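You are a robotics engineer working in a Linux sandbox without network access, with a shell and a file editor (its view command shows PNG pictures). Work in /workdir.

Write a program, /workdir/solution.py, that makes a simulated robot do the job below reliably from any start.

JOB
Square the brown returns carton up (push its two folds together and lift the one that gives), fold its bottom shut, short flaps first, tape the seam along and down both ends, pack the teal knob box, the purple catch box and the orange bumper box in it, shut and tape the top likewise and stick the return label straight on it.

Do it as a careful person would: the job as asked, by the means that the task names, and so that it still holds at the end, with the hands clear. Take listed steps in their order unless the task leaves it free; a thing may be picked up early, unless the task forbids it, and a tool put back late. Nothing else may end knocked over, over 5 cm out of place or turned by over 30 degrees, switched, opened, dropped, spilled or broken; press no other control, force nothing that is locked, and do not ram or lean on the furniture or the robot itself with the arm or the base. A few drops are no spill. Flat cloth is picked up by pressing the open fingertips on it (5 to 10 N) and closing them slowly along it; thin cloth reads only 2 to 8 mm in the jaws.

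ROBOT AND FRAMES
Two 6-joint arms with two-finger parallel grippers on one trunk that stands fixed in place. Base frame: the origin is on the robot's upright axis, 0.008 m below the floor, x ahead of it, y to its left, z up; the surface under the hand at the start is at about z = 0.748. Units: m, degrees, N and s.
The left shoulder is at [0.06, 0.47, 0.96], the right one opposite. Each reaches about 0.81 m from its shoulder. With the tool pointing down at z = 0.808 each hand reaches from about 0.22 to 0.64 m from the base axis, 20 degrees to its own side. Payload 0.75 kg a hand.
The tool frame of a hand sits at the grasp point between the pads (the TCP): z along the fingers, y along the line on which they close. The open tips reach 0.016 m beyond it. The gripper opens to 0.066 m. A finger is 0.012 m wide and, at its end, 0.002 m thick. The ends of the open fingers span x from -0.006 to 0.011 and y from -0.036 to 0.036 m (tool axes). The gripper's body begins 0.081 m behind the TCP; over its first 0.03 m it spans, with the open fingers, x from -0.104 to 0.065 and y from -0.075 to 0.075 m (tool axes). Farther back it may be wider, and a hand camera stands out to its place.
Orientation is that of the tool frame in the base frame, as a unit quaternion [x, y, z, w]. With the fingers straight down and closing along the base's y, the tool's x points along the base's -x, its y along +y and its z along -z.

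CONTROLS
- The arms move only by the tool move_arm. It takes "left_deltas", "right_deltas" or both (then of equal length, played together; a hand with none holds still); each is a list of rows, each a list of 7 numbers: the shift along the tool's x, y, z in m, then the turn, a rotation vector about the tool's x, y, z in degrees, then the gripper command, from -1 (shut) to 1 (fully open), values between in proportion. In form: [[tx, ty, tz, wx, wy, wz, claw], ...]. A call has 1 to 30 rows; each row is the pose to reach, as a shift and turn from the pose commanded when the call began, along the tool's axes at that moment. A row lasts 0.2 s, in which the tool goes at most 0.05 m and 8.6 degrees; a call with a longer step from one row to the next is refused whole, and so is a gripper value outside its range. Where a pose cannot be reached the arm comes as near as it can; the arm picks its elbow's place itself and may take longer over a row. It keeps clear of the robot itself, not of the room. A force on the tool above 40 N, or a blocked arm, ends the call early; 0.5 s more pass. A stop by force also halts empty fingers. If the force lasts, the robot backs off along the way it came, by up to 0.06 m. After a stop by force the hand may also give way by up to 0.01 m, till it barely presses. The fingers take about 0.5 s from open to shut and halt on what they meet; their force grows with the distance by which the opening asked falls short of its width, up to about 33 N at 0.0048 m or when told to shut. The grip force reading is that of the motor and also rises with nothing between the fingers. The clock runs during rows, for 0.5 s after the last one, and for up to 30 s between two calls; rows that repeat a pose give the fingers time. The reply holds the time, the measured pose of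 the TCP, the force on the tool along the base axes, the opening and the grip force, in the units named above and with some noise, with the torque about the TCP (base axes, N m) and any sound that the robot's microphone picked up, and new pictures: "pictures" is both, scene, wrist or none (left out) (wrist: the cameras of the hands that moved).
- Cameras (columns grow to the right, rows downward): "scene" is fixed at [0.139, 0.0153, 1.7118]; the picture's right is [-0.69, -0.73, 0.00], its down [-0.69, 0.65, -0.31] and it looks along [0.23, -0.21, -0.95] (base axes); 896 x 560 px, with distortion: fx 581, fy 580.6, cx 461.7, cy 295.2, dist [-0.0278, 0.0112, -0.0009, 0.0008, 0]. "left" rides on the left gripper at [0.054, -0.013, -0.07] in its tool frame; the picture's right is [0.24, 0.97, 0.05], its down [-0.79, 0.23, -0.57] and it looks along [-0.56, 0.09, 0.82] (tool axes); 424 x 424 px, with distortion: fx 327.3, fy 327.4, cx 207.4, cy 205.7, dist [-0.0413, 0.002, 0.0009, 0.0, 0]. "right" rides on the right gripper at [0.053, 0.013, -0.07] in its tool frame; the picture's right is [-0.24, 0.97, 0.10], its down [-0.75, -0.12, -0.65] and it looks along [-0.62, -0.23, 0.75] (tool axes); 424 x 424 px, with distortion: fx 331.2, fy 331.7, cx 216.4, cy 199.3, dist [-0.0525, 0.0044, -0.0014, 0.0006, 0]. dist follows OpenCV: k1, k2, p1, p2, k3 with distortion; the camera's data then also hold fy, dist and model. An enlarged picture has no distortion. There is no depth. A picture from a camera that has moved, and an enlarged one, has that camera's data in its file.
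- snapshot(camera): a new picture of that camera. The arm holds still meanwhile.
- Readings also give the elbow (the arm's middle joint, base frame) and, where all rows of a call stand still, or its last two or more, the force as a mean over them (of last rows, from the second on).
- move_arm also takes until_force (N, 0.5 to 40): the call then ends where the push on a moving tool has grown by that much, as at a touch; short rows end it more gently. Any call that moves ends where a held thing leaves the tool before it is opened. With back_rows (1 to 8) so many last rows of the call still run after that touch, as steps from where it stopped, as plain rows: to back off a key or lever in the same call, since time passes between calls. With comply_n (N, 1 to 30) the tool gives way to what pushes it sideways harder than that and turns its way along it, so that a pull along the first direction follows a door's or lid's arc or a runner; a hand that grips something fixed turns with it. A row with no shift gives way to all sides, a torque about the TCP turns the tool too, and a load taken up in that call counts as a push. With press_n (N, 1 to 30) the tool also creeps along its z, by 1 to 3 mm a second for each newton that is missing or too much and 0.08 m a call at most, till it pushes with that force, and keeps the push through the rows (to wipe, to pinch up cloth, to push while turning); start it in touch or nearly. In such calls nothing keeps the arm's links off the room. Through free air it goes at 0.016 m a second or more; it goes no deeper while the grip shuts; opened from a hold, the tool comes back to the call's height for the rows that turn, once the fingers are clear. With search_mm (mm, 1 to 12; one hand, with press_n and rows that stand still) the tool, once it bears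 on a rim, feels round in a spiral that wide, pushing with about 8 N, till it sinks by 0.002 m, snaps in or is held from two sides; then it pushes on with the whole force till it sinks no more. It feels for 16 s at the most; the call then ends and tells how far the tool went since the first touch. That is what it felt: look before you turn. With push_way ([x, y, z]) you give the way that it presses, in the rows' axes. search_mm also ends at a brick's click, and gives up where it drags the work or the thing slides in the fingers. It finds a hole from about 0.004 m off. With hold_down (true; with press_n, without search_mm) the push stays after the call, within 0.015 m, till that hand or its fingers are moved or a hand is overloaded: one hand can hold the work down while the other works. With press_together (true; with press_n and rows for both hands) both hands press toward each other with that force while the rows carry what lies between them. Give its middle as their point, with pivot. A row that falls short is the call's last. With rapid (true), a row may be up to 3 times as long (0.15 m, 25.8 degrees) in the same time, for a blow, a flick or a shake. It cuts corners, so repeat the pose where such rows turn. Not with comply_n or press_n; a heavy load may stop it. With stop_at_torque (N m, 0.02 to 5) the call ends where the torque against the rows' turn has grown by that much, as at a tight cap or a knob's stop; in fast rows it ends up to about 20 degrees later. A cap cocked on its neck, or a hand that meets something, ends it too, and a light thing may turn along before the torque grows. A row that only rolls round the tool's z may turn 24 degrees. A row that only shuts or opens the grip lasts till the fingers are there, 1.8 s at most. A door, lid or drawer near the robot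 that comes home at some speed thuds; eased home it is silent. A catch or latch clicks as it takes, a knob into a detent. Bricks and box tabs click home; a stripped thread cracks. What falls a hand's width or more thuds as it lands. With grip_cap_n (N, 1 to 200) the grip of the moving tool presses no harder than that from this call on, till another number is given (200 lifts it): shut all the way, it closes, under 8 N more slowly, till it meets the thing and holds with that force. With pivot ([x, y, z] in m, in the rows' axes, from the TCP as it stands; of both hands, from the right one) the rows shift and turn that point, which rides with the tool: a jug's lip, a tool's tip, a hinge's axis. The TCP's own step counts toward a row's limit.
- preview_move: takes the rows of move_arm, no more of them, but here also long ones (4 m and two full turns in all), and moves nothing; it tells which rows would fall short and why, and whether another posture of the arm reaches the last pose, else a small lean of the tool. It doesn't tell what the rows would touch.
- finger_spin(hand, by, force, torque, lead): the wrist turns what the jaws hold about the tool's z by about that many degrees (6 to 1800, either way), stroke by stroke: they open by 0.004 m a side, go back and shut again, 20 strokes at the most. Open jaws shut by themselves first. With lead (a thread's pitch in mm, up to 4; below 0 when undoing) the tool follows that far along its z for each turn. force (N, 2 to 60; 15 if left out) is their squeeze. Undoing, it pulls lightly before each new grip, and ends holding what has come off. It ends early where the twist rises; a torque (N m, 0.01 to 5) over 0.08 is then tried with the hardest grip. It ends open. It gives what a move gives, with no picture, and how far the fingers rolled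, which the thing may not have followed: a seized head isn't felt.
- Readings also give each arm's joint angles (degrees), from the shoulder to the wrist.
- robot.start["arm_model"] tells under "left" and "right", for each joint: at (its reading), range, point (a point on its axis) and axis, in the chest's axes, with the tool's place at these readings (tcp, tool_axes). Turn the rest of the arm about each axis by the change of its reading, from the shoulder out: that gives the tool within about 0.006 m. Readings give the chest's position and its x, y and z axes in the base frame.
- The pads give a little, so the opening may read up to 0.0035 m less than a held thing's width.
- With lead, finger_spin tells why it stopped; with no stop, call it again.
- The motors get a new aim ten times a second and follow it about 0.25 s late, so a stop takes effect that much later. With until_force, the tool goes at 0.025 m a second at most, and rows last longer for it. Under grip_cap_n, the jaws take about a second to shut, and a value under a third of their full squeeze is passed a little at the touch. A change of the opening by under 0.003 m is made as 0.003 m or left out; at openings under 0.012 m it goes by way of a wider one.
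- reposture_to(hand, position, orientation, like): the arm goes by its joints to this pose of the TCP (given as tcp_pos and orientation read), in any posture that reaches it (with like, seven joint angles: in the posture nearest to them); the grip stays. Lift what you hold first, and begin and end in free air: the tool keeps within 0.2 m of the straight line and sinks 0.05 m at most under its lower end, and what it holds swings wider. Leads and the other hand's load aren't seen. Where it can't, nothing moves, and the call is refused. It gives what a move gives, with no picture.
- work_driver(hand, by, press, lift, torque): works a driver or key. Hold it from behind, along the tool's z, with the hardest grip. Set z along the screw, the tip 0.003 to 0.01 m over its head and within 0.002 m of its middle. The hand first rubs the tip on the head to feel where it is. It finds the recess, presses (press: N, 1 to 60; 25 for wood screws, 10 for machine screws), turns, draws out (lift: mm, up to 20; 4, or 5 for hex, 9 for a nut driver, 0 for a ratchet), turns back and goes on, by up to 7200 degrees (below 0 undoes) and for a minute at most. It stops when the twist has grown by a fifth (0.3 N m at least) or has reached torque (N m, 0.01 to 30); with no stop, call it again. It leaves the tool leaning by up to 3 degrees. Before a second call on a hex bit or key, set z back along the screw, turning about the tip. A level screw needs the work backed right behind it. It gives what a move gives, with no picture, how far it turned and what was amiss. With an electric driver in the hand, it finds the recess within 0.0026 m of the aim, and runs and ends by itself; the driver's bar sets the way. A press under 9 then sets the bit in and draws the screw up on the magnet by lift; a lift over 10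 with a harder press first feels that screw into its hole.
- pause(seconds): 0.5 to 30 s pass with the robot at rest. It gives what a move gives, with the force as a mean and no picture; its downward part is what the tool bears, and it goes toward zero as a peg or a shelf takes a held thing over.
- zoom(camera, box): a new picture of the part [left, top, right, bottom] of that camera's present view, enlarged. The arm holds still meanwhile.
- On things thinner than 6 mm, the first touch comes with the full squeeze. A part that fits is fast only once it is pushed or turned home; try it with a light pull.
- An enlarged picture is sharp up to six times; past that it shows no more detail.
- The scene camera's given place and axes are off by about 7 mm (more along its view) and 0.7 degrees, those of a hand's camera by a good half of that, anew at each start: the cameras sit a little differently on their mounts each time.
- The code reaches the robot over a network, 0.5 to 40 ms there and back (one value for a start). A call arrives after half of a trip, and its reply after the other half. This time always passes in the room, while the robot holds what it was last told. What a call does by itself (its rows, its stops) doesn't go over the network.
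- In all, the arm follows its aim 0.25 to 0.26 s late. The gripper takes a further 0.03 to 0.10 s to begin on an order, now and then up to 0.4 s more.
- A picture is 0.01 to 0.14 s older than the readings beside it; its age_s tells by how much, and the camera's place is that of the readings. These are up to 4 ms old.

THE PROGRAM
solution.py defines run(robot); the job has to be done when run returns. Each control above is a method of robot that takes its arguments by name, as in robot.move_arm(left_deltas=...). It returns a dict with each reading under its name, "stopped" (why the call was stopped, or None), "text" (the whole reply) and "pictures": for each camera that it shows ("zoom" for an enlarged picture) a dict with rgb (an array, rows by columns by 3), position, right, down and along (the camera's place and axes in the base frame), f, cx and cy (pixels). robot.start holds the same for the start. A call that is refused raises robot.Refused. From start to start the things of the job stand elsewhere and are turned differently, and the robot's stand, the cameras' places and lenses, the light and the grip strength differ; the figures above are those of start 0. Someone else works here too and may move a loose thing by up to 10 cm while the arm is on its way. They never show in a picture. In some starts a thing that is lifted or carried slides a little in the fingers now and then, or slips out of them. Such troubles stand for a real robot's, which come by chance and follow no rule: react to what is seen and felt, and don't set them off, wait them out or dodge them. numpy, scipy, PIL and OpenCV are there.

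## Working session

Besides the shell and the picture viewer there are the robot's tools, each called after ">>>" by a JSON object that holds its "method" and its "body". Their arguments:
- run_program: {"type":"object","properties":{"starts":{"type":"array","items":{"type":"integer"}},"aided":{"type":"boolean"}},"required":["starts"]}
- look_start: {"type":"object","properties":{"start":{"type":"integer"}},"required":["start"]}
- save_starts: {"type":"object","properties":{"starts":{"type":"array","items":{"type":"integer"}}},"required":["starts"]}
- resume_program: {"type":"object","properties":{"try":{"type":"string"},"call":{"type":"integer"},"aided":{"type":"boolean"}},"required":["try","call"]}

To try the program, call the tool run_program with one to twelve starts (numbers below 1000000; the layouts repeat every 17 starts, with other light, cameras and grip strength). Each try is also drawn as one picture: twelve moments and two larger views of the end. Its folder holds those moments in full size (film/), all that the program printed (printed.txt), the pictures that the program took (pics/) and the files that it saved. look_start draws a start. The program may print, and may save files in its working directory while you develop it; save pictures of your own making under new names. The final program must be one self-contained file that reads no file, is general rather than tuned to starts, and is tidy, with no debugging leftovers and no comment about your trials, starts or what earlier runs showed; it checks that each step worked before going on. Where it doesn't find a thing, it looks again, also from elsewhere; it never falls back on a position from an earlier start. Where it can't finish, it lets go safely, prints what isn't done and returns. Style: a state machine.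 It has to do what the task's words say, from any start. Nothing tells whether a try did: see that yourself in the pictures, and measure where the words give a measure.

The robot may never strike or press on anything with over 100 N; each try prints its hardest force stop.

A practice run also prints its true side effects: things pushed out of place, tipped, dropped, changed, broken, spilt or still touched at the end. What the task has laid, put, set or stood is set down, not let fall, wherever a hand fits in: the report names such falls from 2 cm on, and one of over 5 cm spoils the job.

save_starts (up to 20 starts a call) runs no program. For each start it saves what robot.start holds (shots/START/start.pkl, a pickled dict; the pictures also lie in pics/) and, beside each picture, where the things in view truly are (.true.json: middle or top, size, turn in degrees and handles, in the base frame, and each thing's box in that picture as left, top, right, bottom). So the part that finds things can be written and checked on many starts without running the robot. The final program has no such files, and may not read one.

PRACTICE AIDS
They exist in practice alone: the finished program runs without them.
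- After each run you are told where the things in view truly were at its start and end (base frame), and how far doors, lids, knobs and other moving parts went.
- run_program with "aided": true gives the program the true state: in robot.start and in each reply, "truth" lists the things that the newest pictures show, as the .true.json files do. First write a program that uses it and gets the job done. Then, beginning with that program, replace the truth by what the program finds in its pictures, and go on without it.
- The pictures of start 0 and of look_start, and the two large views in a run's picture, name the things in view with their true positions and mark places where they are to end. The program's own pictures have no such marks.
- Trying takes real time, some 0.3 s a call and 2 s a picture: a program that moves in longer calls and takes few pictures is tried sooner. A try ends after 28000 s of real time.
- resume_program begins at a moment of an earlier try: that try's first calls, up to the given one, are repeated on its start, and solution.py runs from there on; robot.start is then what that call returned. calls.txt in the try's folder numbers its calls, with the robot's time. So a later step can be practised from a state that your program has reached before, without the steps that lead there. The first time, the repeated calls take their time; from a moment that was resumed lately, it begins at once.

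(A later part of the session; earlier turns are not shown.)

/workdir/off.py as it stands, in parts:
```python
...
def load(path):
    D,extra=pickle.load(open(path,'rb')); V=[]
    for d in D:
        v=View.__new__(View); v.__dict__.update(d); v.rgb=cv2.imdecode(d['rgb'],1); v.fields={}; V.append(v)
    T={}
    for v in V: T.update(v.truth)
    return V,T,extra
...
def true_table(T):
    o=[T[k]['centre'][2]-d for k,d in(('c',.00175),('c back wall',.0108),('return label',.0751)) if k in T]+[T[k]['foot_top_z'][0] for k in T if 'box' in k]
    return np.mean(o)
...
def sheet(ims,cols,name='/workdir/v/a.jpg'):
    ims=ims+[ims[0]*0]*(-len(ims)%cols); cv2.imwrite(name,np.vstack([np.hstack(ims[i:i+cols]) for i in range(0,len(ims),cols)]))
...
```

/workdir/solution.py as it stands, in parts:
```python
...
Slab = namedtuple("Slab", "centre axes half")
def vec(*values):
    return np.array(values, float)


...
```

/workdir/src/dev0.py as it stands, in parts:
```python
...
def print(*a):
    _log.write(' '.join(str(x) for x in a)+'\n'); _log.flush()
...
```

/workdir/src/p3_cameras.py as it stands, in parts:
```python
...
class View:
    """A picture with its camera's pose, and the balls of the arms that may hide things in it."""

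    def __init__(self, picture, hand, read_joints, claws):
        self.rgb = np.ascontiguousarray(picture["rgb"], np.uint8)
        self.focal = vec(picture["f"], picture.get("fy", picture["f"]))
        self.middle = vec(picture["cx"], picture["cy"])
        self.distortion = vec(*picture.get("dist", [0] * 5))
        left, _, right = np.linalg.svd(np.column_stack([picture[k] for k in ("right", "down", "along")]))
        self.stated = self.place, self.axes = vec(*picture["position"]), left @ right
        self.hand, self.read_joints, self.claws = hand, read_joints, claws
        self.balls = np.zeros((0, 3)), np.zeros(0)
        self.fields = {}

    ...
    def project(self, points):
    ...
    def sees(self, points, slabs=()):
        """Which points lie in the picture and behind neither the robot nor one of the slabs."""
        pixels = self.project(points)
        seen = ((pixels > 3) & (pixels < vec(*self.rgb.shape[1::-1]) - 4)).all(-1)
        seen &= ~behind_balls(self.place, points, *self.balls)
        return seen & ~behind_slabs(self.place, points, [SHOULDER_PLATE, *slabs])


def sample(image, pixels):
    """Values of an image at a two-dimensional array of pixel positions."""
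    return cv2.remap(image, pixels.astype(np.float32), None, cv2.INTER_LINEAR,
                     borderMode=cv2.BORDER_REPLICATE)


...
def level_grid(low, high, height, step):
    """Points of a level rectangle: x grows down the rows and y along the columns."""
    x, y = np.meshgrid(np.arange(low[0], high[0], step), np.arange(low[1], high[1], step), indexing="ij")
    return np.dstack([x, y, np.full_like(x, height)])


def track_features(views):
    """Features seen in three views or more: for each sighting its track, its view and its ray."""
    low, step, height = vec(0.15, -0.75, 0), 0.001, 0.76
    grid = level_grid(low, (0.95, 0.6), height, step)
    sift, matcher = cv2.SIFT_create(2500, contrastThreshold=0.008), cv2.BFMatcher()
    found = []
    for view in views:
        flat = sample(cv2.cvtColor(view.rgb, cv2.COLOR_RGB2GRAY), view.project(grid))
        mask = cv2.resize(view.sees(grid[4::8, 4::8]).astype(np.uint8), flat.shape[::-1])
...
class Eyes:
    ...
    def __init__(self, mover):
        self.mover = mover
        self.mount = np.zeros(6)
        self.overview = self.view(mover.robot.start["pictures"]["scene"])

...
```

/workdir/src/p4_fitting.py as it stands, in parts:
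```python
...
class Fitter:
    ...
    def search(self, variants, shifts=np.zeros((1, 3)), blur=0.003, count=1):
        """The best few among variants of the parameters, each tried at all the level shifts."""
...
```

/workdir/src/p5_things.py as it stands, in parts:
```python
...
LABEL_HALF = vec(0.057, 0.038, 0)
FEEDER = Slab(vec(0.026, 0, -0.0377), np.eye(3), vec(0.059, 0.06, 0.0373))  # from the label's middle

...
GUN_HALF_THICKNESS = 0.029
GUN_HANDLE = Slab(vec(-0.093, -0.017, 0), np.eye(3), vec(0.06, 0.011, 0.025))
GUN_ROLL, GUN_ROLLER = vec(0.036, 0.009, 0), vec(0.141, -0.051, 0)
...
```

```bash
cd /workdir; for f in e5 e12 e13 e17 e19 e20 e21 e22 e23 e24 e25 e26 e27 e28; do echo "### $f"; cat exp/$f.py; done
```

```text
### e5
def run(robot):
    b=Bot(robot); b.load(STATE); zt=0.743
    az=-94; u=rot(Z,az)@X; m=V(0.39,-0.09,0.8)
    pl,RL=b.pose('left'); pr,RR=b.pose('right')
    arc=lambda t: 0.15*(math.cos(math.radians(t))*u+math.sin(math.radians(t))*Z)
    for t,d in ((12,0.012),(18,0.016),(25,0.018),(35,0.018),(50,0.014),(70,0.008),(90,0.004)):
        b.go(left=(pl+d*u-0.6*d*X,RL),right=(pr-arc(8)-0.008*Z+arc(t)-d*u-0.4*d*X,RR),v=0.04,hold=2,pictures='wrist'); b.tell()
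        if t>40: b.zoom_at(m,0.3); b.tell()
    b.save('s1')
    p,R=b.cmd['right']
    b.go(right=(p+0.1*u+0.02*Z,RR),v=0.05,hold=3)
    b.zoom_at(m,0.3); b.tell()
    robot.pause(seconds=5)
    b.snap(); b.tell(); b.save('s3')
### e12
def run(robot):
    b=Bot(robot); b.scene=b.snap(); zt=0.743; b.quiet=True
    az=-95; u=rot(Z,az)@X; c=V(0.358,-0.102,zt+0.0035); m=c+0.07*Z
    for h in SH: b.jump(h,*b.pose(h))
    RR=aim(az+180,60,0); t0=67
    b.go(right=(b.pose('right')[0]+0.05*Z,RR,1))
    for wait in (0,20):
        B=c+0.11*u
        C=lambda t,dz: tip(B+0.15*(math.cos(math.radians(t))*u+math.sin(math.radians(t))*Z)-0.02*u+(0.0035+0.003+dz)*Z,RR,1)
        b.go(left=[tip(c-0.14*u+0.05*Z,aim(az,45,-90)),tip(c-0.115*u+0.003*Z,aim(az,45,-90))],right=[C(t0,0.03),C(t0,0.005)])
        b.go(right=[C(t,-0.009) for t in (t0+3,t0+10,88,95)],v=0.05)
        b.go(left=[tip(c-0.16*u+0.04*Z,aim(az,45,-90)),tip(c-0.28*u+0.15*Z,aim(az,45,-90))])
        b.go(right=[C(t,-0.009) for t in (100,110,120,130,137)],v=0.06,hold=2); b.zoom_at(m,0.3); b.tell(); print(b.last['right_force'])
        if wait: robot.pause(seconds=wait)
        b.go(right=[C(t,-0.004) for t in (120,105,90)]+[C(80,0.01),C(80,0.04)],v=0.06,hold=2); b.zoom_at(m,0.3); b.tell()
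        t0=b.truth['c right wall']['now']; c[:2]=b.truth['c']['centre'][:2]
    b.save('s1')
    az=b.truth['c']['yaw']; u=rot(Z,az)@X; t=math.radians(t0); m=c+0.075*(math.cos(t)*u+math.sin(t)*Z)
    def both(m,d,pitch,roll): return dict(left=tip(m-d*u,aim(az,pitch,roll),1),right=tip(m+d*u,aim(az+180,pitch,-roll),1))
    b.go(**both(m+0.12*Z,0.17,30,0)); b.go(**both(m,0.15,15,0)); b.quiet=False
    b.go(**both(m,0.108,15,0),v=0.05,hold=2)
    b.go(**both(m+0.09*Z,0.108,0,0),v=0.08); b.zoom_at(m,0.3); b.tell()
    b.go(**both(m+0.09*Z,0.108,0,-90),v=0.08); b.zoom_at(m,0.3); b.tell()
    m[2]=zt+0.127
    b.go(**both(m,0.108,0,-90),v=0.05,hold=2); b.go(**both(m,0.15,0,-90),v=0.05); b.zoom_at(m,0.3); b.tell(); b.save('s2')
### e13
def run(robot):
    b=Bot(robot); b.load(STATE); zt=0.743; b.quiet=True
    az=-99; u=rot(Z,az)@X; m=V(0.361,-0.125,0.9175)
    def both(t,r=0.045,off=0.007,c=-0.3):
        a=math.radians(t); d=0.11-r*math.sin(a)+off*math.cos(a); z=r*math.cos(a)+off*math.sin(a); pitch=np.interp(t,[0,90,130],[25,48,58])
        return tip(m-d*u+z*Z,aim(az,pitch,0),c),tip(m+d*u+z*Z,aim(az+180,pitch,0),c)
    def sweep(ts,**k):
        P=[both(t,**k) for t in ts]; b.go(left=[p[0] for p in P],right=[p[1] for p in P],v=0.06,hold=2); b.zoom_at(m,0.25); b.tell()
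    sweep([0],off=0.04); b.quiet=False
    sweep([0,20,40,60]); sweep([75,90]); 
    b.quiet=True; sweep([70,50,30,10,0]); b.quiet=False
    sweep([20,40,60,80,100,110]); sweep([120,130]); robot.pause(seconds=10)
    b.quiet=True; sweep([110,90,70,50,30]); b.save('s1')
    robot.pause(seconds=20); b.zoom_at(m,0.25); b.tell()
### e17
def run(robot):
    b=Bot(robot); b.load(STATE); zt=0.743; b.quiet=True
    az=-99; m=V(0.349,-0.131,0.9175)
    def look():
        nonlocal m,az,u,n
        b.zoom_at(m,0.25); b.tell(); m,az=carton(b,m[2],(m,az)); u=rot(Z,az)@X; n=rot(Z,az+90)@X
    u=n=None; look()
    b.go(left=(b.cmd['left'][0]-0.08*u,None))
    R=frame_zy(-Z-0.27*u+0.2*n,-u); H=m-0.11*u+0.012*u+0.025*n
    b.jump('right',*tip(m+0.14*Z,R)[:2])
    b.go(right=[tip(H+0.1*Z,R,1),tip(H+0.03*Z,R,1)],hold=1,pictures='wrist'); b.quiet=False
    b.go(right=[tip(H-0.02*Z,R,1),tip(H-0.03*Z,R,0.4),tip(H-0.038*Z-0.003*u,R,0.1)],v=0.04,hold=1,pictures='wrist'); look()
    b.go(right=(None,None,-0.35),hold=10,pictures='wrist'); look()
    b.go(right=[tip(H-0.03*Z,R,0.4),tip(H-0.02*Z,R,1),tip(H+0.03*Z,R,1)],v=0.04); b.go(right=tip(H+0.12*Z+0.1*u,R,1)); look(); b.save('s0')
    m[2]=0.921; b.quiet=True
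    def both(t,r=0.05,off=0.007):
        a=math.radians(t); d=0.075-r*math.sin(a)+off*math.cos(a); z=r*math.cos(a)+off*math.sin(a)
        return tip(m-d*n+z*Z,aim(az+48,np.interp(t,[0,90],[22,38]),0),-1),tip(m+(d+0.004)*n+(z-0.003)*Z,aim(az+90,90,0),-0.3)
    def sweep(ts,**k):
        P=[both(t,**k) for t in ts]; b.go(left=[p[0] for p in P],right=[p[1] for p in P],v=0.06,hold=2); b.zoom_at(m,0.25); b.tell()
    L,R=both(0,off=0.025)
    b.jump('left',L[0]-0.15*u-0.02*n,L[1],flip=True); b.go(right=(R[0]+0.06*Z,R[1]))
    sweep([0],off=0.025); b.quiet=False
    sweep([0,20,40,60]); sweep([75,90,99]); robot.pause(seconds=25)
    b.quiet=True; sweep([70,50,40]); b.save('s1')
### e19
def run(robot):
    b=Bot(robot); b.load(STATE); zt=0.743; b.quiet=True
    az=-96; m=V(0.356,-0.12,0.921); u=rot(Z,az)@X; n=rot(Z,az+90)@X
    def look():
        nonlocal m,az,u,n
        b.zoom_at(m,0.25); b.tell(); m,az=carton(b,m[2],(m,az)); u=rot(Z,az)@X; n=rot(Z,az+90)@X
    G=lambda m,az,z,c: tip(m-0.0768*(rot(Z,az+90)@X)+z*Z,aim(az+180,90,0),c)
    b.travel(left=tip(V(0.33,0.15,1.0),aim(-92,35,0),-0.3),right=G(m,az,0.13,0.6))
    b.go(right=G(m,az,0.05,0.6),hold=1); b.go(right=G(m,az,0.05,-1),hold=2)
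    m2=V(0.37,-0.08,0.921)
    b.go(right=[G(m+(m2-m)*k/8,az+(-15-az)*k/8,0.052,-1) for k in range(1,9)],hold=2); m=m2; az=-15
    b.go(right=G(m,az,0.052,0.3),hold=2); b.go(right=G(m,az,0.13,0.3)); look(); b.save('s0')
    def both(t,r=0.052,off=0.0):
        a=math.radians(t); d=0.075-r*math.sin(a)+off*math.cos(a); z=r*math.cos(a)+off*math.sin(a); pitch=np.interp(t,[0,90],[30,45])
        return tip(m+d*n+z*Z,aim(az-80,pitch,0),-0.3),tip(m-d*n+z*Z,aim(az+90,pitch,0),-0.3)
    def sweep(ts,**k):
        P=[both(t,**k) for t in ts]; b.go(left=[p[0] for p in P],right=[p[1] for p in P],v=0.05,hold=2); b.zoom_at(m,0.25); b.tell(); print(b.q['left'].round(),b.q['right'].round())
    L,R=both(0,off=0.04)
    b.go(right=(b.cmd['right'][0]-0.05*n,None)); b.travel(left=L,right=R); b.quiet=False
    sweep([0,20,40]); sweep([60,75,90,97]); b.save('s1'); robot.pause(seconds=25)
    b.quiet=True; sweep([70,50,40],off=0.01); b.save('s2')
### e20
def run(robot):
    b=Bot(robot); b.load(STATE); zt=0.743; b.quiet=True
    az=-17; m=V(0.3755,-0.0835,0.921); u=rot(Z,az)@X; n=rot(Z,az+90)@X
    def both(t,dz=-0.011):
        a=math.radians(t); d=0.077-0.075*math.sin(a); z=0.075*math.cos(a)+0.0035*math.sin(a)+dz; pitch=np.interp(t,[0,30,90],[8,10,36]); out=[]
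        for s,azh in ((1,az-85),(-1,az+90)):
            R=aim(azh,pitch,0); out.append((m+s*d*n+z*Z+s*0.012*u-R@V(0.015,0,-0.006),R,0.3))
        return out
    def sweep(ts,**k):
        P=[both(t,**k) for t in ts]; b.go(left=[p[0] for p in P],right=[p[1] for p in P],v=0.05,hold=2); b.zoom_at(m,0.25); b.tell(); print(b.q['left'].round(),b.q['right'].round())
    L,R=both(0,dz=0.03)
    b.go(right=(b.cmd['right'][0]-0.03*n+0.02*Z,None)); b.go(left=(b.cmd['left'][0]+0.05*Z,None)); b.travel(left=L,right=R); b.quiet=False
    sweep([0],dz=-0.005); sweep([10,20]); sweep([30,45]); sweep([60,75]); sweep([90]); b.save('s1'); robot.pause(seconds=25)
    b.quiet=True; sweep([70,50,40],dz=0.003); b.save('s2')
### e21
def run(robot):
    b=Bot(robot); b.load(STATE); zt=0.743; b.quiet=True
    az=-96; m=V(0.356,-0.12,0.921); u=rot(Z,az)@X; n=rot(Z,az+90)@X
    def look():
        nonlocal m,az,u,n
        b.zoom_at(m,0.25); b.tell(); m,az=carton(b,m[2],(m,az)); u=rot(Z,az)@X; n=rot(Z,az+90)@X
    G=lambda m,az,z,c: tip(m-0.0768*(rot(Z,az+90)@X)+z*Z,aim(az+180,90,0),c)
    b.travel(left=tip(V(0.33,0.15,1.05),aim(-100,10,0),-0.3),right=G(m,az,0.13,0.6))
    b.go(right=G(m,az,0.05,0.6),hold=1); b.go(right=G(m,az,0.05,-1),hold=2)
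    m2=V(0.35,-0.11,0.921); a2=-33
    b.go(right=[G(m+(m2-m)*k/8,az+(a2-az)*k/8,0.052,-1) for k in range(1,9)],hold=2); m=m2; az=a2
    b.go(right=G(m,az,0.052,0.3),hold=2); b.go(right=G(m,az,0.13,0.3)); look()
    H=((1,az-62,-0.6),(-1,az+90,0.2))
    def edge(t,dz=-0.012):
        a=math.radians(t); d=0.077-0.075*math.sin(a); z=0.075*math.cos(a)+0.0035*math.sin(a)+dz; out=[]
        for s,azh,c in H:
            R=aim(azh,10,0); out.append((m+s*d*n+z*Z-R@V(0.015,0,-0.003),R,c))
        return out
    def face(t,r=0.055,off=0.0):
        a=math.radians(t); d=0.075-r*math.sin(a)+off*math.cos(a); z=r*math.cos(a)+off*math.sin(a)
        return [tip(m+s*d*n+z*Z,aim(azh+(s<0)*15,np.interp(t,[40,90],[15,40]),0),c) for s,azh,c in H]
    def sweep(P):
        b.go(left=[p[0] for p in P],right=[p[1] for p in P],v=0.05,hold=2); b.zoom_at(m,0.25); b.tell(); print(b.q['left'].round(),b.q['right'].round())
    L,R=edge(0,dz=0.03)
    b.go(right=(b.cmd['right'][0]-0.03*n+0.02*Z,None)); b.travel(left=L,right=R); b.quiet=False
    sweep([edge(0,-0.005)]+[edge(t) for t in (10,20,30,45)]); sweep([face(t) for t in (50,60,75,90,96)]); robot.pause(seconds=25)
    b.quiet=True; sweep([face(t,off=0.012) for t in (70,50,40)])
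    b.go(left=(b.cmd['left'][0]+0.05*Z+0.1*n,None),right=(b.cmd['right'][0]+0.05*Z-0.1*n,None))
    G=V(0.47,-0.429,0.772); R=aim(14,55,0); p=G+rot(Z,14)@GRIP
    b.travel(right=(p-0.08*R[:,2]+0.08*Z,R,0.4)); b.go(right=[(p-0.05*R[:,2],R,0.4),(p,R,0.4)],v=0.08,hold=1)
    b.go(right=(None,None,-1),hold=3); b.go(right=(p+0.25*Z,R),v=0.08,hold=2); b.snap(); gun_rel(b); look(); b.save('s1')
### e22
def run(robot):
    b=Bot(robot); b.load(STATE); zt=0.743; b.quiet=True
    az=-31; m=V(0.348,-0.1245,0.9245); u=rot(Z,az)@X; n=rot(Z,az+90)@X; s=-u
    def look(h=0.22): b.zoom_at(m+0.05*u,h); b.tell(); gun_rel(b); print(b.q['left'].round(),b.q['right'].round())
    W=lambda z,d: tool(m+(0.1135+0.012+d)*u+z*Z,s,Z,-85,24.2)
    b.travel(right=(W(-0.04,0.03)[0]-0.12*n,W(0,0)[1])); b.go(right=W(-0.055,0.025),hold=2)
    RL=aim(az-12,45,0); h=m+0.07*s
    b.travel(left=tip(h+0.1*Z+0.03*n,RL,1)); b.quiet=False
    b.go(left=[tip(h+0.075*Z-0.007*n,RL,1)],hold=1,pictures='wrist'); look()
    b.go(left=[tip(h+0.045*Z-0.007*n,RL,1),tip(h+0.025*Z-0.002*n,RL,0.6),tip(h-0.022*Z,RL,0.5)],v=0.04,hold=2,pictures='wrist'); look(); b.save('s1')
    b.go(right=W(-0.055,-0.025),v=0.03,hold=3); look()
    b.go(right=W(-0.005,-0.025),v=0.03,hold=1); look(); b.save('s2')
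### e23
def run(robot):
    b=Bot(robot); b.load(STATE); zt=0.743
    az=-31; m=V(0.348,-0.1245,0.923); u=rot(Z,az)@X; n=rot(Z,az+90)@X; s=-u
    def look(h=0.22): b.zoom_at(m+0.05*u,h); b.tell(); gun_rel(b); print(b.q['right'].round())
    def C(a):
        N=math.cos(math.radians(a))*u+math.sin(math.radians(a))*Z
        return tool(m+0.1135*u+0.012*N-0.02*(N@u)*u-0.012*N[2]*Z,s,Z,-85,24.2)
    T=lambda d,ph,dz=-0.012: tool(m+d*u+(0.012+dz)*Z,-Z,s,ph,24.2)
    b.go(right=[C(a) for a in (0,30,60,90)],v=0.03,hold=1); look()
    b.go(right=T(0.06,-15),v=0.03,hold=1); look()
    b.go(right=T(0.03,-15),v=0.03,hold=1); look(); b.save('s1'); b.snap('left'); b.snap()
### e24
def run(robot):
    b=Bot(robot); b.load(STATE); zt=0.743
    az=-32; m=V(0.3495,-0.1235,0.923); u=rot(Z,az)@X; n=rot(Z,az+90)@X; s=-u
    def look(h=0.22): b.zoom_at(m,h); b.tell(); print(b.q['left'].round(),b.q['right'].round())
    T=lambda d,ph,dz=-0.012: tool(m+d*u+(0.012+dz)*Z+0.003*n,-Z,s,ph,25.5)
    p,R=b.cmd['left']; b.go(left=[(p+0.04*Z,R),(p+0.09*Z+0.03*s,R)],v=0.05); look()
    RL=aim(-100,25,0); h=m+0.058*n
    b.travel(left=tip(h+0.09*Z+0.04*n,RL,0))
    b.go(left=[tip(h+0.02*Z,RL,0),tip(h-0.015*Z,RL,0)],v=0.05,hold=1)
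    for d,ph in ((0.01,-10),(-0.01,-5),(-0.03,0),(-0.06,5),(-0.09,12),(-0.11,15)):
        b.go(right=T(d,ph),v=0.04,hold=1); look()
    b.save('s1'); gun_rel(b)
    b.go(right=T(-0.11,15,0.04),v=0.04,hold=1); look()
    b.go(right=(T(-0.11,15,0.04)[0]-0.13*n,None),v=0.08,hold=1); look()
    b.save('s2')
### e25
def run(robot):
    b=Bot(robot); b.load(STATE); zt=0.743
    az=-32; m=V(0.3495,-0.1235,0.923); u=rot(Z,az)@X; n=rot(Z,az+90)@X; s=-u
    def look(h=0.22): b.zoom_at(m,h); b.tell(); gun_rel(b); print(b.q['left'].round(),b.q['right'].round())
    def G(d,z,lean,F=0*Z,side=0):
        at=m+d*u+z*Z+side*n; return push('right',tool(at,-Z,s,-lean,26.4),at,F)
    b.quiet=True
    b.go(right=[G(0.13,0.04,0,side=-0.13),G(0.15,-0.04,0,side=-0.12),G(0.15,-0.05,-2)]); b.quiet=False
    for F in (2,4,6,8):
        print('F',F); b.go(right=G(0.1255,-0.05,-2,F*s),v=0.04,hold=3); b.go(right=G(0.1255,-0.02,-2,F*s),v=0.03,hold=1)
        if 'heard' in b.last: break
        b.quiet=True; b.go(right=[G(0.14,-0.02,-2),G(0.14,-0.05,-2)]); b.quiet=False
    look(); b.go(right=G(0.1255,0,-2,F*s),v=0.03,hold=1)
    b.go(right=[G(0.1255,0.0,-2),G(0.12,0.018,3),G(0.105,0.016,8),G(0.1,0.012,8,-6*Z)],v=0.04)
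    b.go(right=G(0.04,0.012,8,-6*Z),v=0.04); b.go(right=G(-0.03,0.012,-3,-6*Z),v=0.04); look()
    b.go(right=[G(-0.03,0.05,-3),G(-0.03,0.05,-3,side=-0.15)]); look(); b.save('s1')
### e26
def run(robot):
    b=Bot(robot); b.load(STATE); zt=0.743
    az=-32; m=V(0.3495,-0.1235,0.923); u=rot(Z,az)@X; n=rot(Z,az+90)@X; s=-u
    def look(h=0.15): b.zoom_at(m+0.1*s,h); b.tell(); gun_rel(b); print(b.q['left'].round(),b.q['right'].round())
    def G(d,z,lean,F=0*Z,side=0):
        at=m+d*u+z*Z+side*n; return push('right',tool(at,-Z,s,-lean,26.4),at,F)
    b.quiet=True
    b.travel(right=fk('right',V(-10,-25,85,0,95,150))); b.travel(right=fk('right',V(-10,-25,85,0,95,-165)))
    b.travel(right=G(-0.05,0.08,35,side=-0.1)); b.go(right=G(-0.06,0.03,45),hold=1); look(); b.quiet=False
    b.go(right=G(-0.06,0.012,45,-4*Z),v=0.04,hold=1); b.go(right=G(-0.105,0.012,58,-4*Z),v=0.04); look()
    b.go(right=[G(-0.115,0.016,58),G(-0.135,0.01,58),G(-0.135,-0.012,58)],v=0.04,hold=1); look(); b.save('s0')
    for F in (2,3,4,6):
        print('F',F); b.go(right=G(-0.1255,-0.012,58,F*u),v=0.04,hold=3)
        if 'heard' in b.last: break
    for z in (-0.03,-0.045,-0.06,-0.08):
        b.go(right=G(-0.1255,z,58,(F+0.5)*u),v=0.03,hold=1)
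    look()
    b.go(right=G(-0.15,-0.08,58)); look(); b.go(right=G(-0.15,-0.04,45,side=-0.1)); look(); b.save('s1')
### e27
def run(robot):
    b=Bot(robot); b.scene=b.snap(); zt=0.743; b.quiet=True
    for h in SH: b.jump(h,*b.pose(h))
    L=V(0.503,0.23,0.818); a=rot(Z,24)@X; c=rot(Z,114)@X; g=L-0.046*a+0.026*c; RL=aim(24-50,25,90)
    def look():
        b.zoom_at(L,0.15); print(b.truth.get('return label'),b.q['left'].round())
    b.travel(left=fk('left',V(-45,-10,90,-73,51,95))); b.travel(left=fk('left',V(-40,-10,100,150,40,-80)))
    b.travel(left=tip(g-0.06*RL[:,2]+0.1*Z,RL,-0.2)); b.quiet=False
    b.go(left=tip(g-0.03*V(*RL[:2,2],0),RL,-0.2),hold=1,pictures='wrist'); b.save('s0')
    b.go(left=tip(g,RL,-0.2),v=0.04,hold=1,pictures='wrist'); b.go(left=(None,None,-1),hold=2,pictures='wrist'); look()
    b.go(left=tip(g+0.02*Z-0.005*a,RL),v=0.03,hold=1,pictures='wrist'); look()
    b.go(left=tip(g+0.08*Z-0.02*a,RL),v=0.04,hold=1,pictures='wrist'); look(); b.save('s1')
### e28
def run(robot):
    b=Bot(robot); b.load(STATE); b.quiet=True
    az=-30; m=V(0.402,-0.0645,0.923); u=rot(Z,az)@X; n=rot(Z,az+90)@X
    g=m-0.046*u+0.051*n; RL=aim(az-50,0,90)
    def look():
        b.zoom_at(m,0.18); print(b.truth.get('return label'),b.q['left'].round()); b.tell()
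    p,R=b.cmd['left']
    b.go(left=[(p+0.13*Z,R),tip(g+0.1*Z,RL)],hold=2,pictures='wrist'); look(); b.quiet=False
    for z in (0.05,0.035,0.022):
        b.go(left=tip(g+z*Z,RL),v=0.04,hold=2,pictures='wrist'); look()
    RR=aim(az+110,50,0); P=lambda d,z: tip(m+d*u+0.025*n+z*Z,RR,-0.5)
    b.go(right=(b.cmd['right'][0]+0.2*Z,None)); b.go(right=P(0.04,0.05)); b.save('s0')
    b.go(right=P(0.04,-0.008),v=0.04,hold=2); look()
    b.go(left=(None,None,-0.5),hold=2,pictures='wrist'); b.go(left=tip(g+0.022*Z+0.04*n,RL,-0.5),v=0.03,hold=1,pictures='wrist'); look()
    b.go(left=tip(g+0.08*Z+0.12*n,RL,-0.5),right=(P(0.04,0.08)[0]-0.1*n,RR)); look(); b.save('s1')
```

View /workdir/start0/pics/000_scene.png

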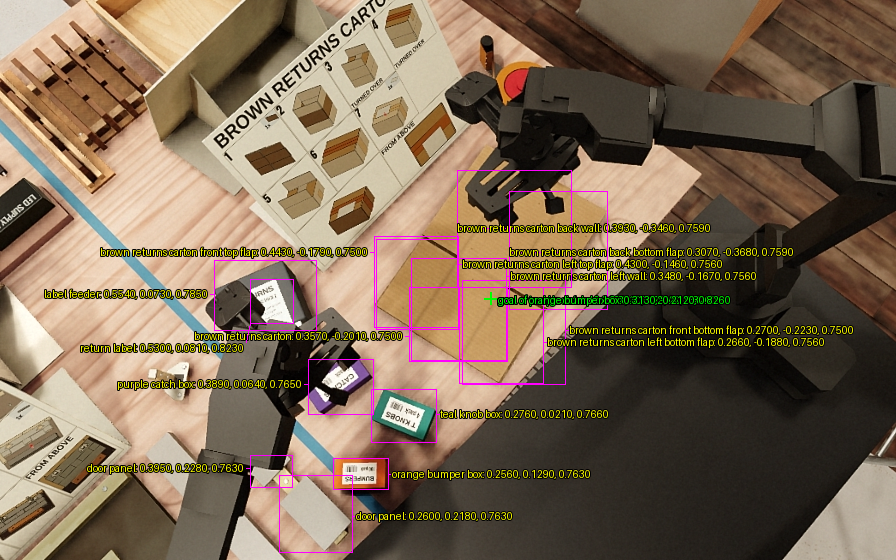

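```bash
cd /workdir; sed -n 120,160p src/dev0.py; ls runs | tail -15; ls shots; python3 - <<'E'
import pickle
exec(open('off.py').read())
V,T,ex=load('cache/s3.pkl')
print(ex.keys() if isinstance(ex,dict) else type(ex))
for k,t in T.items(): print(k,{a:b for a,b in t.items() if a not in('name','box')})
E
```

```text
    def zoom_at(s,p,half=0.25):
        c=s.scene; d=np.array(p)-c['position']; z=d@c['along']; u=c['cx']+c['f']*(d@c['right'])/z; v=c['cy']+c['f']*(d@c['down'])/z; k=c['f']*half/z
        return s.note(s.r.zoom(camera='scene',box=[int(max(0,u-k)),int(max(0,v-k*.625)),int(min(895,u+k)),int(min(559,v+k*.625))]))['pictures']['zoom']
    def tell(s,*names):
        o=[]
        for k,t in s.truth.items():
            if 'now' in t and (abs(t['now'])<2 or 'back wall' in k): continue
            if 'now' in t: o.append(''.join(w[0] for w in k.split()[1:3]).upper()+f"={t['now']:.0f}")
            elif k=='c' or any(n in k for n in names): o.append(f"{k} {t.get('centre')} y{t.get('yaw')} t{t.get('tilt')}")
        if o: print('   T',' '.join(o))
def gun_rel(b,h='right'):
    t=b.truth.get('red tape gun')
    if not t: return print('no gun')
    p,R=b.pose(h); c=R.T@(V(*t['centre'])-p); k=R.T@(V(*t['handles'][0])-p); d=c-k
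    print('   gun: handle',k,'pivot %.1f'%math.degrees(math.atan2(-d[0],d[2])),'side %.1f'%(math.degrees(math.asin(d[1]/np.linalg.norm(d)))-10.4),t['centre'],[ (k,v) for k,v in t.items() if k not in('name','centre','size','yaw','tilt','foot_top_z','handles')],[v for k,v in b.truth.items() if 'tape' in k and 'gun' not in k])

GRIP=V(-0.075,-0.017,-0.003); ROLLER=V(0.141,-0.051,0)
def tool(pr,n,t,phi,piv=29):
    c,s=math.cos(math.radians(phi)),math.sin(math.radians(phi)); x=c*n+s*t; y=s*n-c*t; Rg=np.column_stack([x,y,np.cross(x,y)])
    return pr+Rg@(GRIP-ROLLER),Rg@aim(0,piv,0)

def tip(p,R,c=-1): return (p-0.016*R[:,2],R,c)
def carton(b,z,guess):
    """true centre (at height z) and yaw from the walls in view"""
    T=b.truth
    if 'c' not in T: return guess
    az=T['c']['yaw']; n=rot(Z,az+90)@X; f=V(*T['c']['centre']); m=f+0.0768*n*np.sign((guess[0]-f)@n)
    if 'c back wall' in T and 'centre' in T['c back wall']: m=(f+V(*T['c back wall']['centre']))/2
    m[2]=z; return m,az+180*round((guess[1]-az)/180)

KP=V(43,265,227,78,37,10.4)
def axes(h,q):
    A=rot(Z,q[0]); e=SH[h]+A@rot(Y,q[1])@V(0.05955,0,0.3); F=A@rot(Y,q[1]+q[2]-90); w=e+0.3*F[:,0]; G=F@rot(X,q[3])
    return np.array([Z,A[:,1],A[:,1],F[:,0],G[:,1],(G@rot(Y,q[4]))[:,0]]),np.array([SH[h],SH[h],e,w,w,w])
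def push(h,pose,at,F):
    q=ik(h,*pose[:2]); a,o=axes(h,q)
    return (*fk(h,q+np.degrees(np.cross(a,at-o)@F/KP)),*pose[2:])
043_start2
044_start2
047_start10
048_start102
048_start103
048_start12
048_start15
048_start3
048_start36
048_start4
048_start44
048_start5
048_start6
048_start7
048_start9
0
1
10
100
101
102
103
104
105
106
107
108
109
11
110
111
112
113
114
115
116
117
118
119
12
13
14
15
16
19
2
27
3
36
4
44
5
53
6
61
7
8
9
dict_keys(['P'])
c {'centre': [0.32, -0.1, 0.743], 'size': [0.22, 0.101, 0.004], 'yaw': -77.0, 'tilt': 0, 'foot_top_z': [0.741, 0.745]}
teal knob box {'centre': [0.303, 0.136, 0.759], 'size': [0.088, 0.051, 0.035], 'yaw': 157.0, 'tilt': 0, 'foot_top_z': [0.741, 0.776]}
c inside {'top': [0.276, -0.11, 0.82], 'size': [0.208, 0.138], 'yaw': -77.0}
purple catch box {'centre': [0.405, 0.107, 0.758], 'size': [0.097, 0.049, 0.033], 'yaw': 60.0, 'tilt': 0, 'foot_top_z': [0.741, 0.774]}
orange bumper box {'centre': [0.362, 0.21, 0.756], 'size': [0.078, 0.044, 0.029], 'yaw': 170.0, 'tilt': 0, 'foot_top_z': [0.741, 0.771]}
return label {'centre': [0.514, 0.079, 0.816], 'size': [0.076, 0.114, 0.0], 'yaw': -92.0, 'tilt': 0, 'foot_top_z': [0.816, 0.817]}
red tape gun {'centre': [0.354, -0.466, 0.77], 'size': [0.307, 0.125, 0.058], 'yaw': 46.0, 'tilt': 0, 'foot_top_z': [0.741, 0.799], 'handles': [[0.302, -0.546, 0.77]]}
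label feeder {'centre': [0.54, 0.079, 0.779], 'size': [0.12, 0.118, 0.075], 'yaw': -92.0, 'tilt': 0, 'foot_top_z': [0.741, 0.816]}
c left top flap {'centre': [0.395, -0.047, 0.75], 'handles': [[0.424, -0.04, 0.75]], 'moves': 'turns', 'axis': [-0.22, 0.97, -0.03], 'pivot': [0.357, -0.056, 0.75], 'now': 0.0, 'shut_open': [90.0, 0.0]}
c front top flap {'centre': [0.406, -0.08, 0.743], 'handles': [[0.435, -0.074, 0.743]], 'moves': 'turns', 'axis': [0.22, -0.97, 0.0], 'pivot': [0.369, -0.089, 0.743], 'now': 0.0, 'shut_open': [90.0, 0.0]}
c back wall {'centre': [0.353, -0.246, 0.752], 'moves': 'turns', 'axis': [-0.97, -0.22, 0.0], 'pivot': [0.378, -0.353, 0.75], 'now': 178.0, 'shut_open': [90.0, 0.0]}
c left wall {'centre': [0.312, -0.066, 0.75], 'moves': 'turns', 'axis': [-0.97, -0.22, 0.0], 'pivot': [0.329, -0.139, 0.75], 'now': 2.0, 'shut_open': [90.0, 0.0]}
press-in hinge {'centre': [0.56, 0.221, 0.779], 'size': [0.06, 0.034, 0.076], 'yaw': -60.0, 'tilt': 0, 'foot_top_z': [0.741, 0.818]}
door panel {'centre': [0.457, 0.273, 0.756], 'size': [0.099, 0.056, 0.006], 'yaw': -5.0, 'tilt': 0, 'foot_top_z': [0.753, 0.759]}
c back bottom flap {'centre': [0.267, -0.266, 0.752], 'handles': [[0.246, -0.308, 0.752]], 'moves': 'turns', 'axis': [0.22, -0.97, 0.0], 'pivot': [0.304, -0.258, 0.752], 'now': 0.0, 'shut_open': [90.0, 0.0]}
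c back top flap {'centre': [0.44, -0.226, 0.752], 'handles': [[0.469, -0.22, 0.752]], 'moves': 'turns', 'axis': [-0.22, 0.97, 0.0], 'pivot': [0.403, -0.235, 0.752], 'now': 0.0, 'shut_open': [90.0, 0.0]}
c right wall {'centre': [0.361, -0.281, 0.746], 'moves': 'turns', 'axis': [-0.97, -0.22, 0.0], 'pivot': [0.344, -0.207, 0.745], 'now': 2.0, 'shut_open': [90.0, 0.0]}
c right top flap {'centre': [0.444, -0.261, 0.746], 'handles': [[0.473, -0.255, 0.746]], 'moves': 'turns', 'axis': [0.22, -0.97, 0.03], 'pivot': [0.407, -0.27, 0.746], 'now': -0.0, 'shut_open': [90.0, 0.0]}
carton leaflet {'centre': [0.666, -0.268, 0.874], 'size': [0.42, 0.193, 0.265], 'yaw': -96.0, 'tilt': 0, 'foot_top_z': [0.741, 1.007]}
c left bottom flap {'centre': [0.229, -0.085, 0.75], 'handles': [[0.205, -0.115, 0.75]], 'moves': 'turns', 'axis': [0.22, -0.97, 0.03], 'pivot': [0.266, -0.076, 0.75], 'now': 0.0, 'shut_open': [90.0, 0.0]}
plain stile {'centre': [0.463, 0.353, 0.751], 'size': [0.338, 0.052, 0.02], 'yaw': 174.0, 'tilt': 0, 'foot_top_z': [0.741, 0.761]}
c front bottom flap {'centre': [0.233, -0.12, 0.743], 'handles': [[0.196, -0.092, 0.743]], 'moves': 'turns', 'axis': [-0.22, 0.97, 0.0], 'pivot': [0.27, -0.112, 0.743], 'now': 0.0, 'shut_open': [90.0, 0.0]}
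locking bar {'centre': [0.343, 0.648, 0.75], 'size': [0.248, 0.045, 0.018], 'yaw': -88.0, 'tilt': 0, 'foot_top_z': [0.741, 0.76]}
```

```bash
cd /workdir; export OMP_NUM_THREADS=1 OPENBLAS_NUM_THREADS=1; cat > /tmp/t1.py <<'E'
exec(open('off.py').read())
ims=[]
for s in (3,7,12,36,44,102):
    V,T,ex=load(f'cache/s{s}.pkl'); P=ex['P']
    h,e=np.histogram(P[:,2],np.arange(0.72,0.77,0.001)); z=e[np.convolve(h,[1,1,1],'same').argmax()]+0.0005
    z=np.median(P[abs(P[:,2]-z)<0.003,2])
    g=level_grid((0.12,-0.8),(0.85,0.45),z,0.002)
    acc=[]
    for v in V:
        im=sample(v.rgb,v.project(g)).astype(np.float32); m=cv2.resize(v.sees(g[2::4,2::4]).astype(np.uint8),im.shape[1::-1])>0
        im[~m]=np.nan
        if v.hand is None: acc.append(im)
    im=np.nan_to_num(np.nanmedian(acc,0)).astype(np.uint8)[::-1,::-1,::-1].copy()
    for p in P:
        if p[2]>z+0.015: cv2.circle(im,(int((0.45-p[1])/0.002),int((0.85-p[0])/0.002)),1,(255,0,0) if p[2]>z+0.09 else (0,0,255),-1)
    print(s,z,true_table(T),len(P)); ims.append(im)
sheet(ims,2)
E
python3 /tmp/t1.py 2>/dev/null
```

```text
3 0.7386514835961802 0.7410583333333333 213
7 0.7382879889864811 0.7362249999999998 442
12 0.741794595504417 0.7420583333333334 252
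36 0.7453889930405012 0.7430583333333334 271
44 0.7447245304242938 0.7468916666666666 332
102 0.7491316136052366 0.7480583333333334 329
```

View /workdir/v/a.jpg

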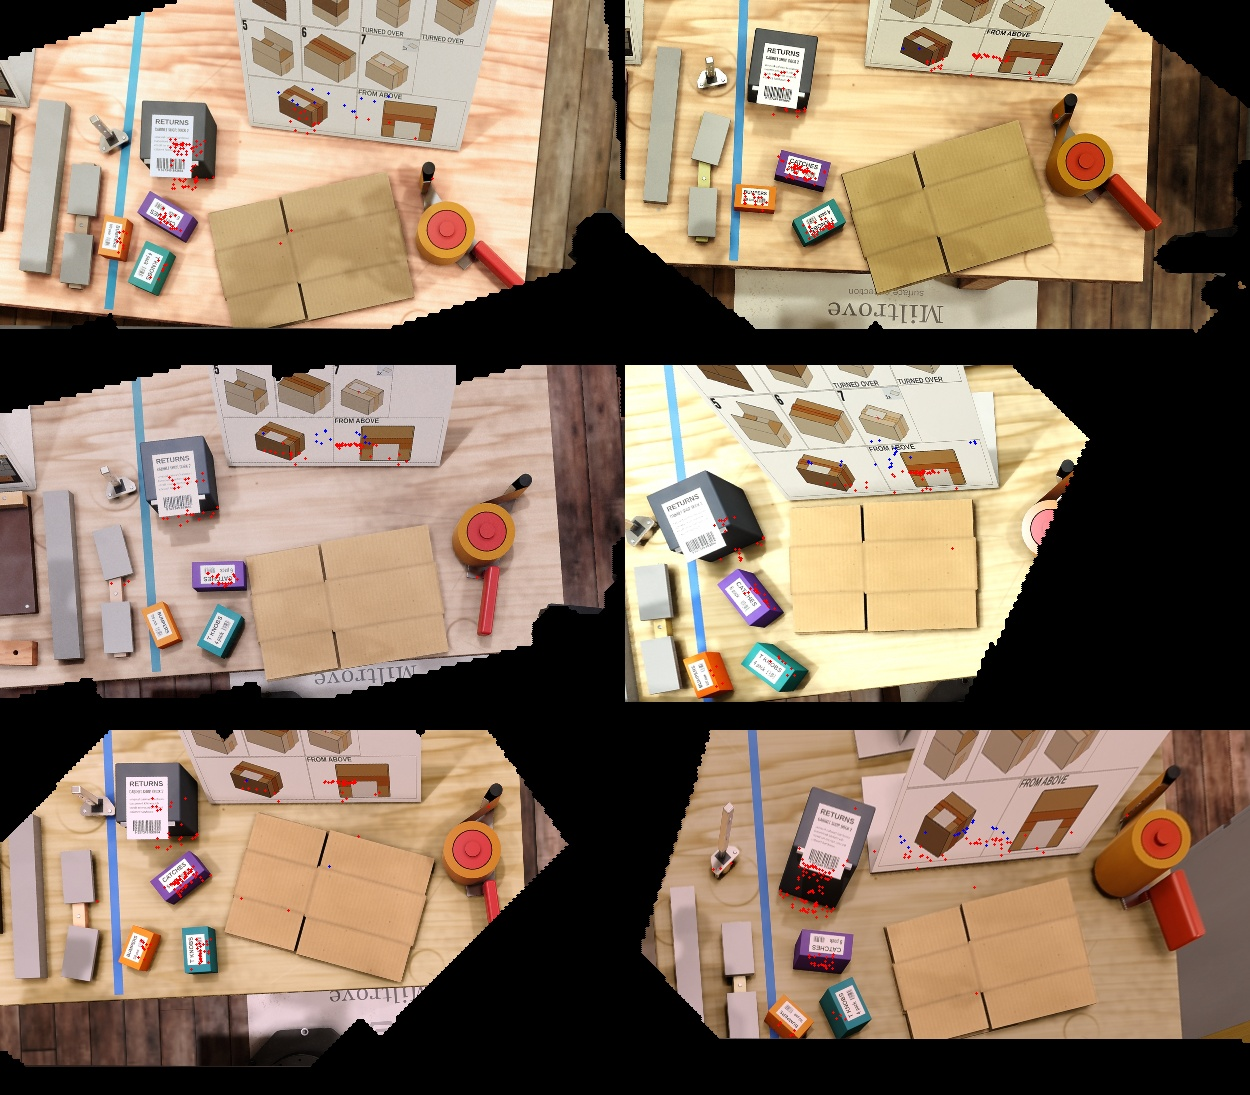

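```bash
cd /workdir; export OMP_NUM_THREADS=1 OPENBLAS_NUM_THREADS=1
python3 - <<'E'
import re
s=open('src/p3_cameras.py').read()
s=s.replace('''def track_features(views):''','''def plan_view(views, height):
    """The table from far above, blended from the views; what lies at `height` comes out sharp."""
    low, step, far = (0.12, -0.8), 0.006, 100.0
    grid = level_grid(low, (0.85, 0.45), height, step)
    total, weights = 0, 1e-3
    for view in views:
        rays = view.place - grid
        detail = view.focal[0] * rays[..., 2] / (rays ** 2).sum(2)
        inside = cv2.blur(cv2.erode(view.sees(grid).astype(np.float32), np.ones((7, 7))), (7, 7))
        pixels, weight = (cv2.resize(coarse, None, fx=4, fy=4) for coarse in (view.project(grid), inside * detail))
        total, weights = total + sample(view.rgb, pixels) * weight[..., None], weights + weight[..., None]
    return View(dict(rgb=total / weights, f=4 * far / step, cx=1.5, cy=1.5, position=(*low, height + far),
                     right=Y, down=X, along=-Z))


def track_features(views):''')
s=s.replace("def __init__(self, picture, hand, read_joints, claws):","def __init__(self, picture, hand=None, read_joints=None, claws=None):")
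open('src/p3_cameras.py','w').write(s)
s=open('src/p5_things.py').read()
s=s.replace("vec(0.06, 0.011, 0.025))","vec(0.06, 0.011, 0.015))").replace("FEEDER = Slab(vec(0.026, 0, -0.0377), np.eye(3), vec(0.059, 0.06, 0.0373))","FEEDER = Slab(vec(0.0295, 0, -0.0377), np.eye(3), vec(0.0545, 0.06, 0.0373))")
open('src/p5_things.py','w').write(s)
E
cat > /tmp/t1.py <<'E'
exec(open('off.py').read())
ims=[]
for s,hh in ((3,0.033),(36,0.052),(102,0.075),(102,0.008)):
    V,T,ex=load(f'cache/s{s}.pkl'); P=ex['P']
    h,e=np.histogram(P[:,2],np.arange(0.72,0.77,0.001)); z=e[np.convolve(h,[1,1,1],'same').argmax()]+0.0005
    z=np.median(P[abs(P[:,2]-z)<0.003,2]); t=time.time()
    ims.append(cv2.resize(plan_view(V,z+hh).rgb[::-1,::-1,::-1],None,fx=0.75,fy=0.75)); print(time.time()-t,(abs(P[:,2]-z)<0.003).sum())
sheet(ims,2)
import json
for f in sorted(glob.glob('shots/*/pics/*scene*.true.json'))[:0]: pass
E
python3 /tmp/t1.py; ls shots/0 shots/0/pics
```

```text
0.44559144973754883 40
0.41118454933166504 72
0.3956422805786133 68
0.43244385719299316 68
shots/0:
pics
start.pkl

shots/0/pics:
000_left.json
000_left.png
000_left.true.json
000_right.json
000_right.png
000_right.true.json
000_scene.json
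000_scene.png
000_scene.true.json
```

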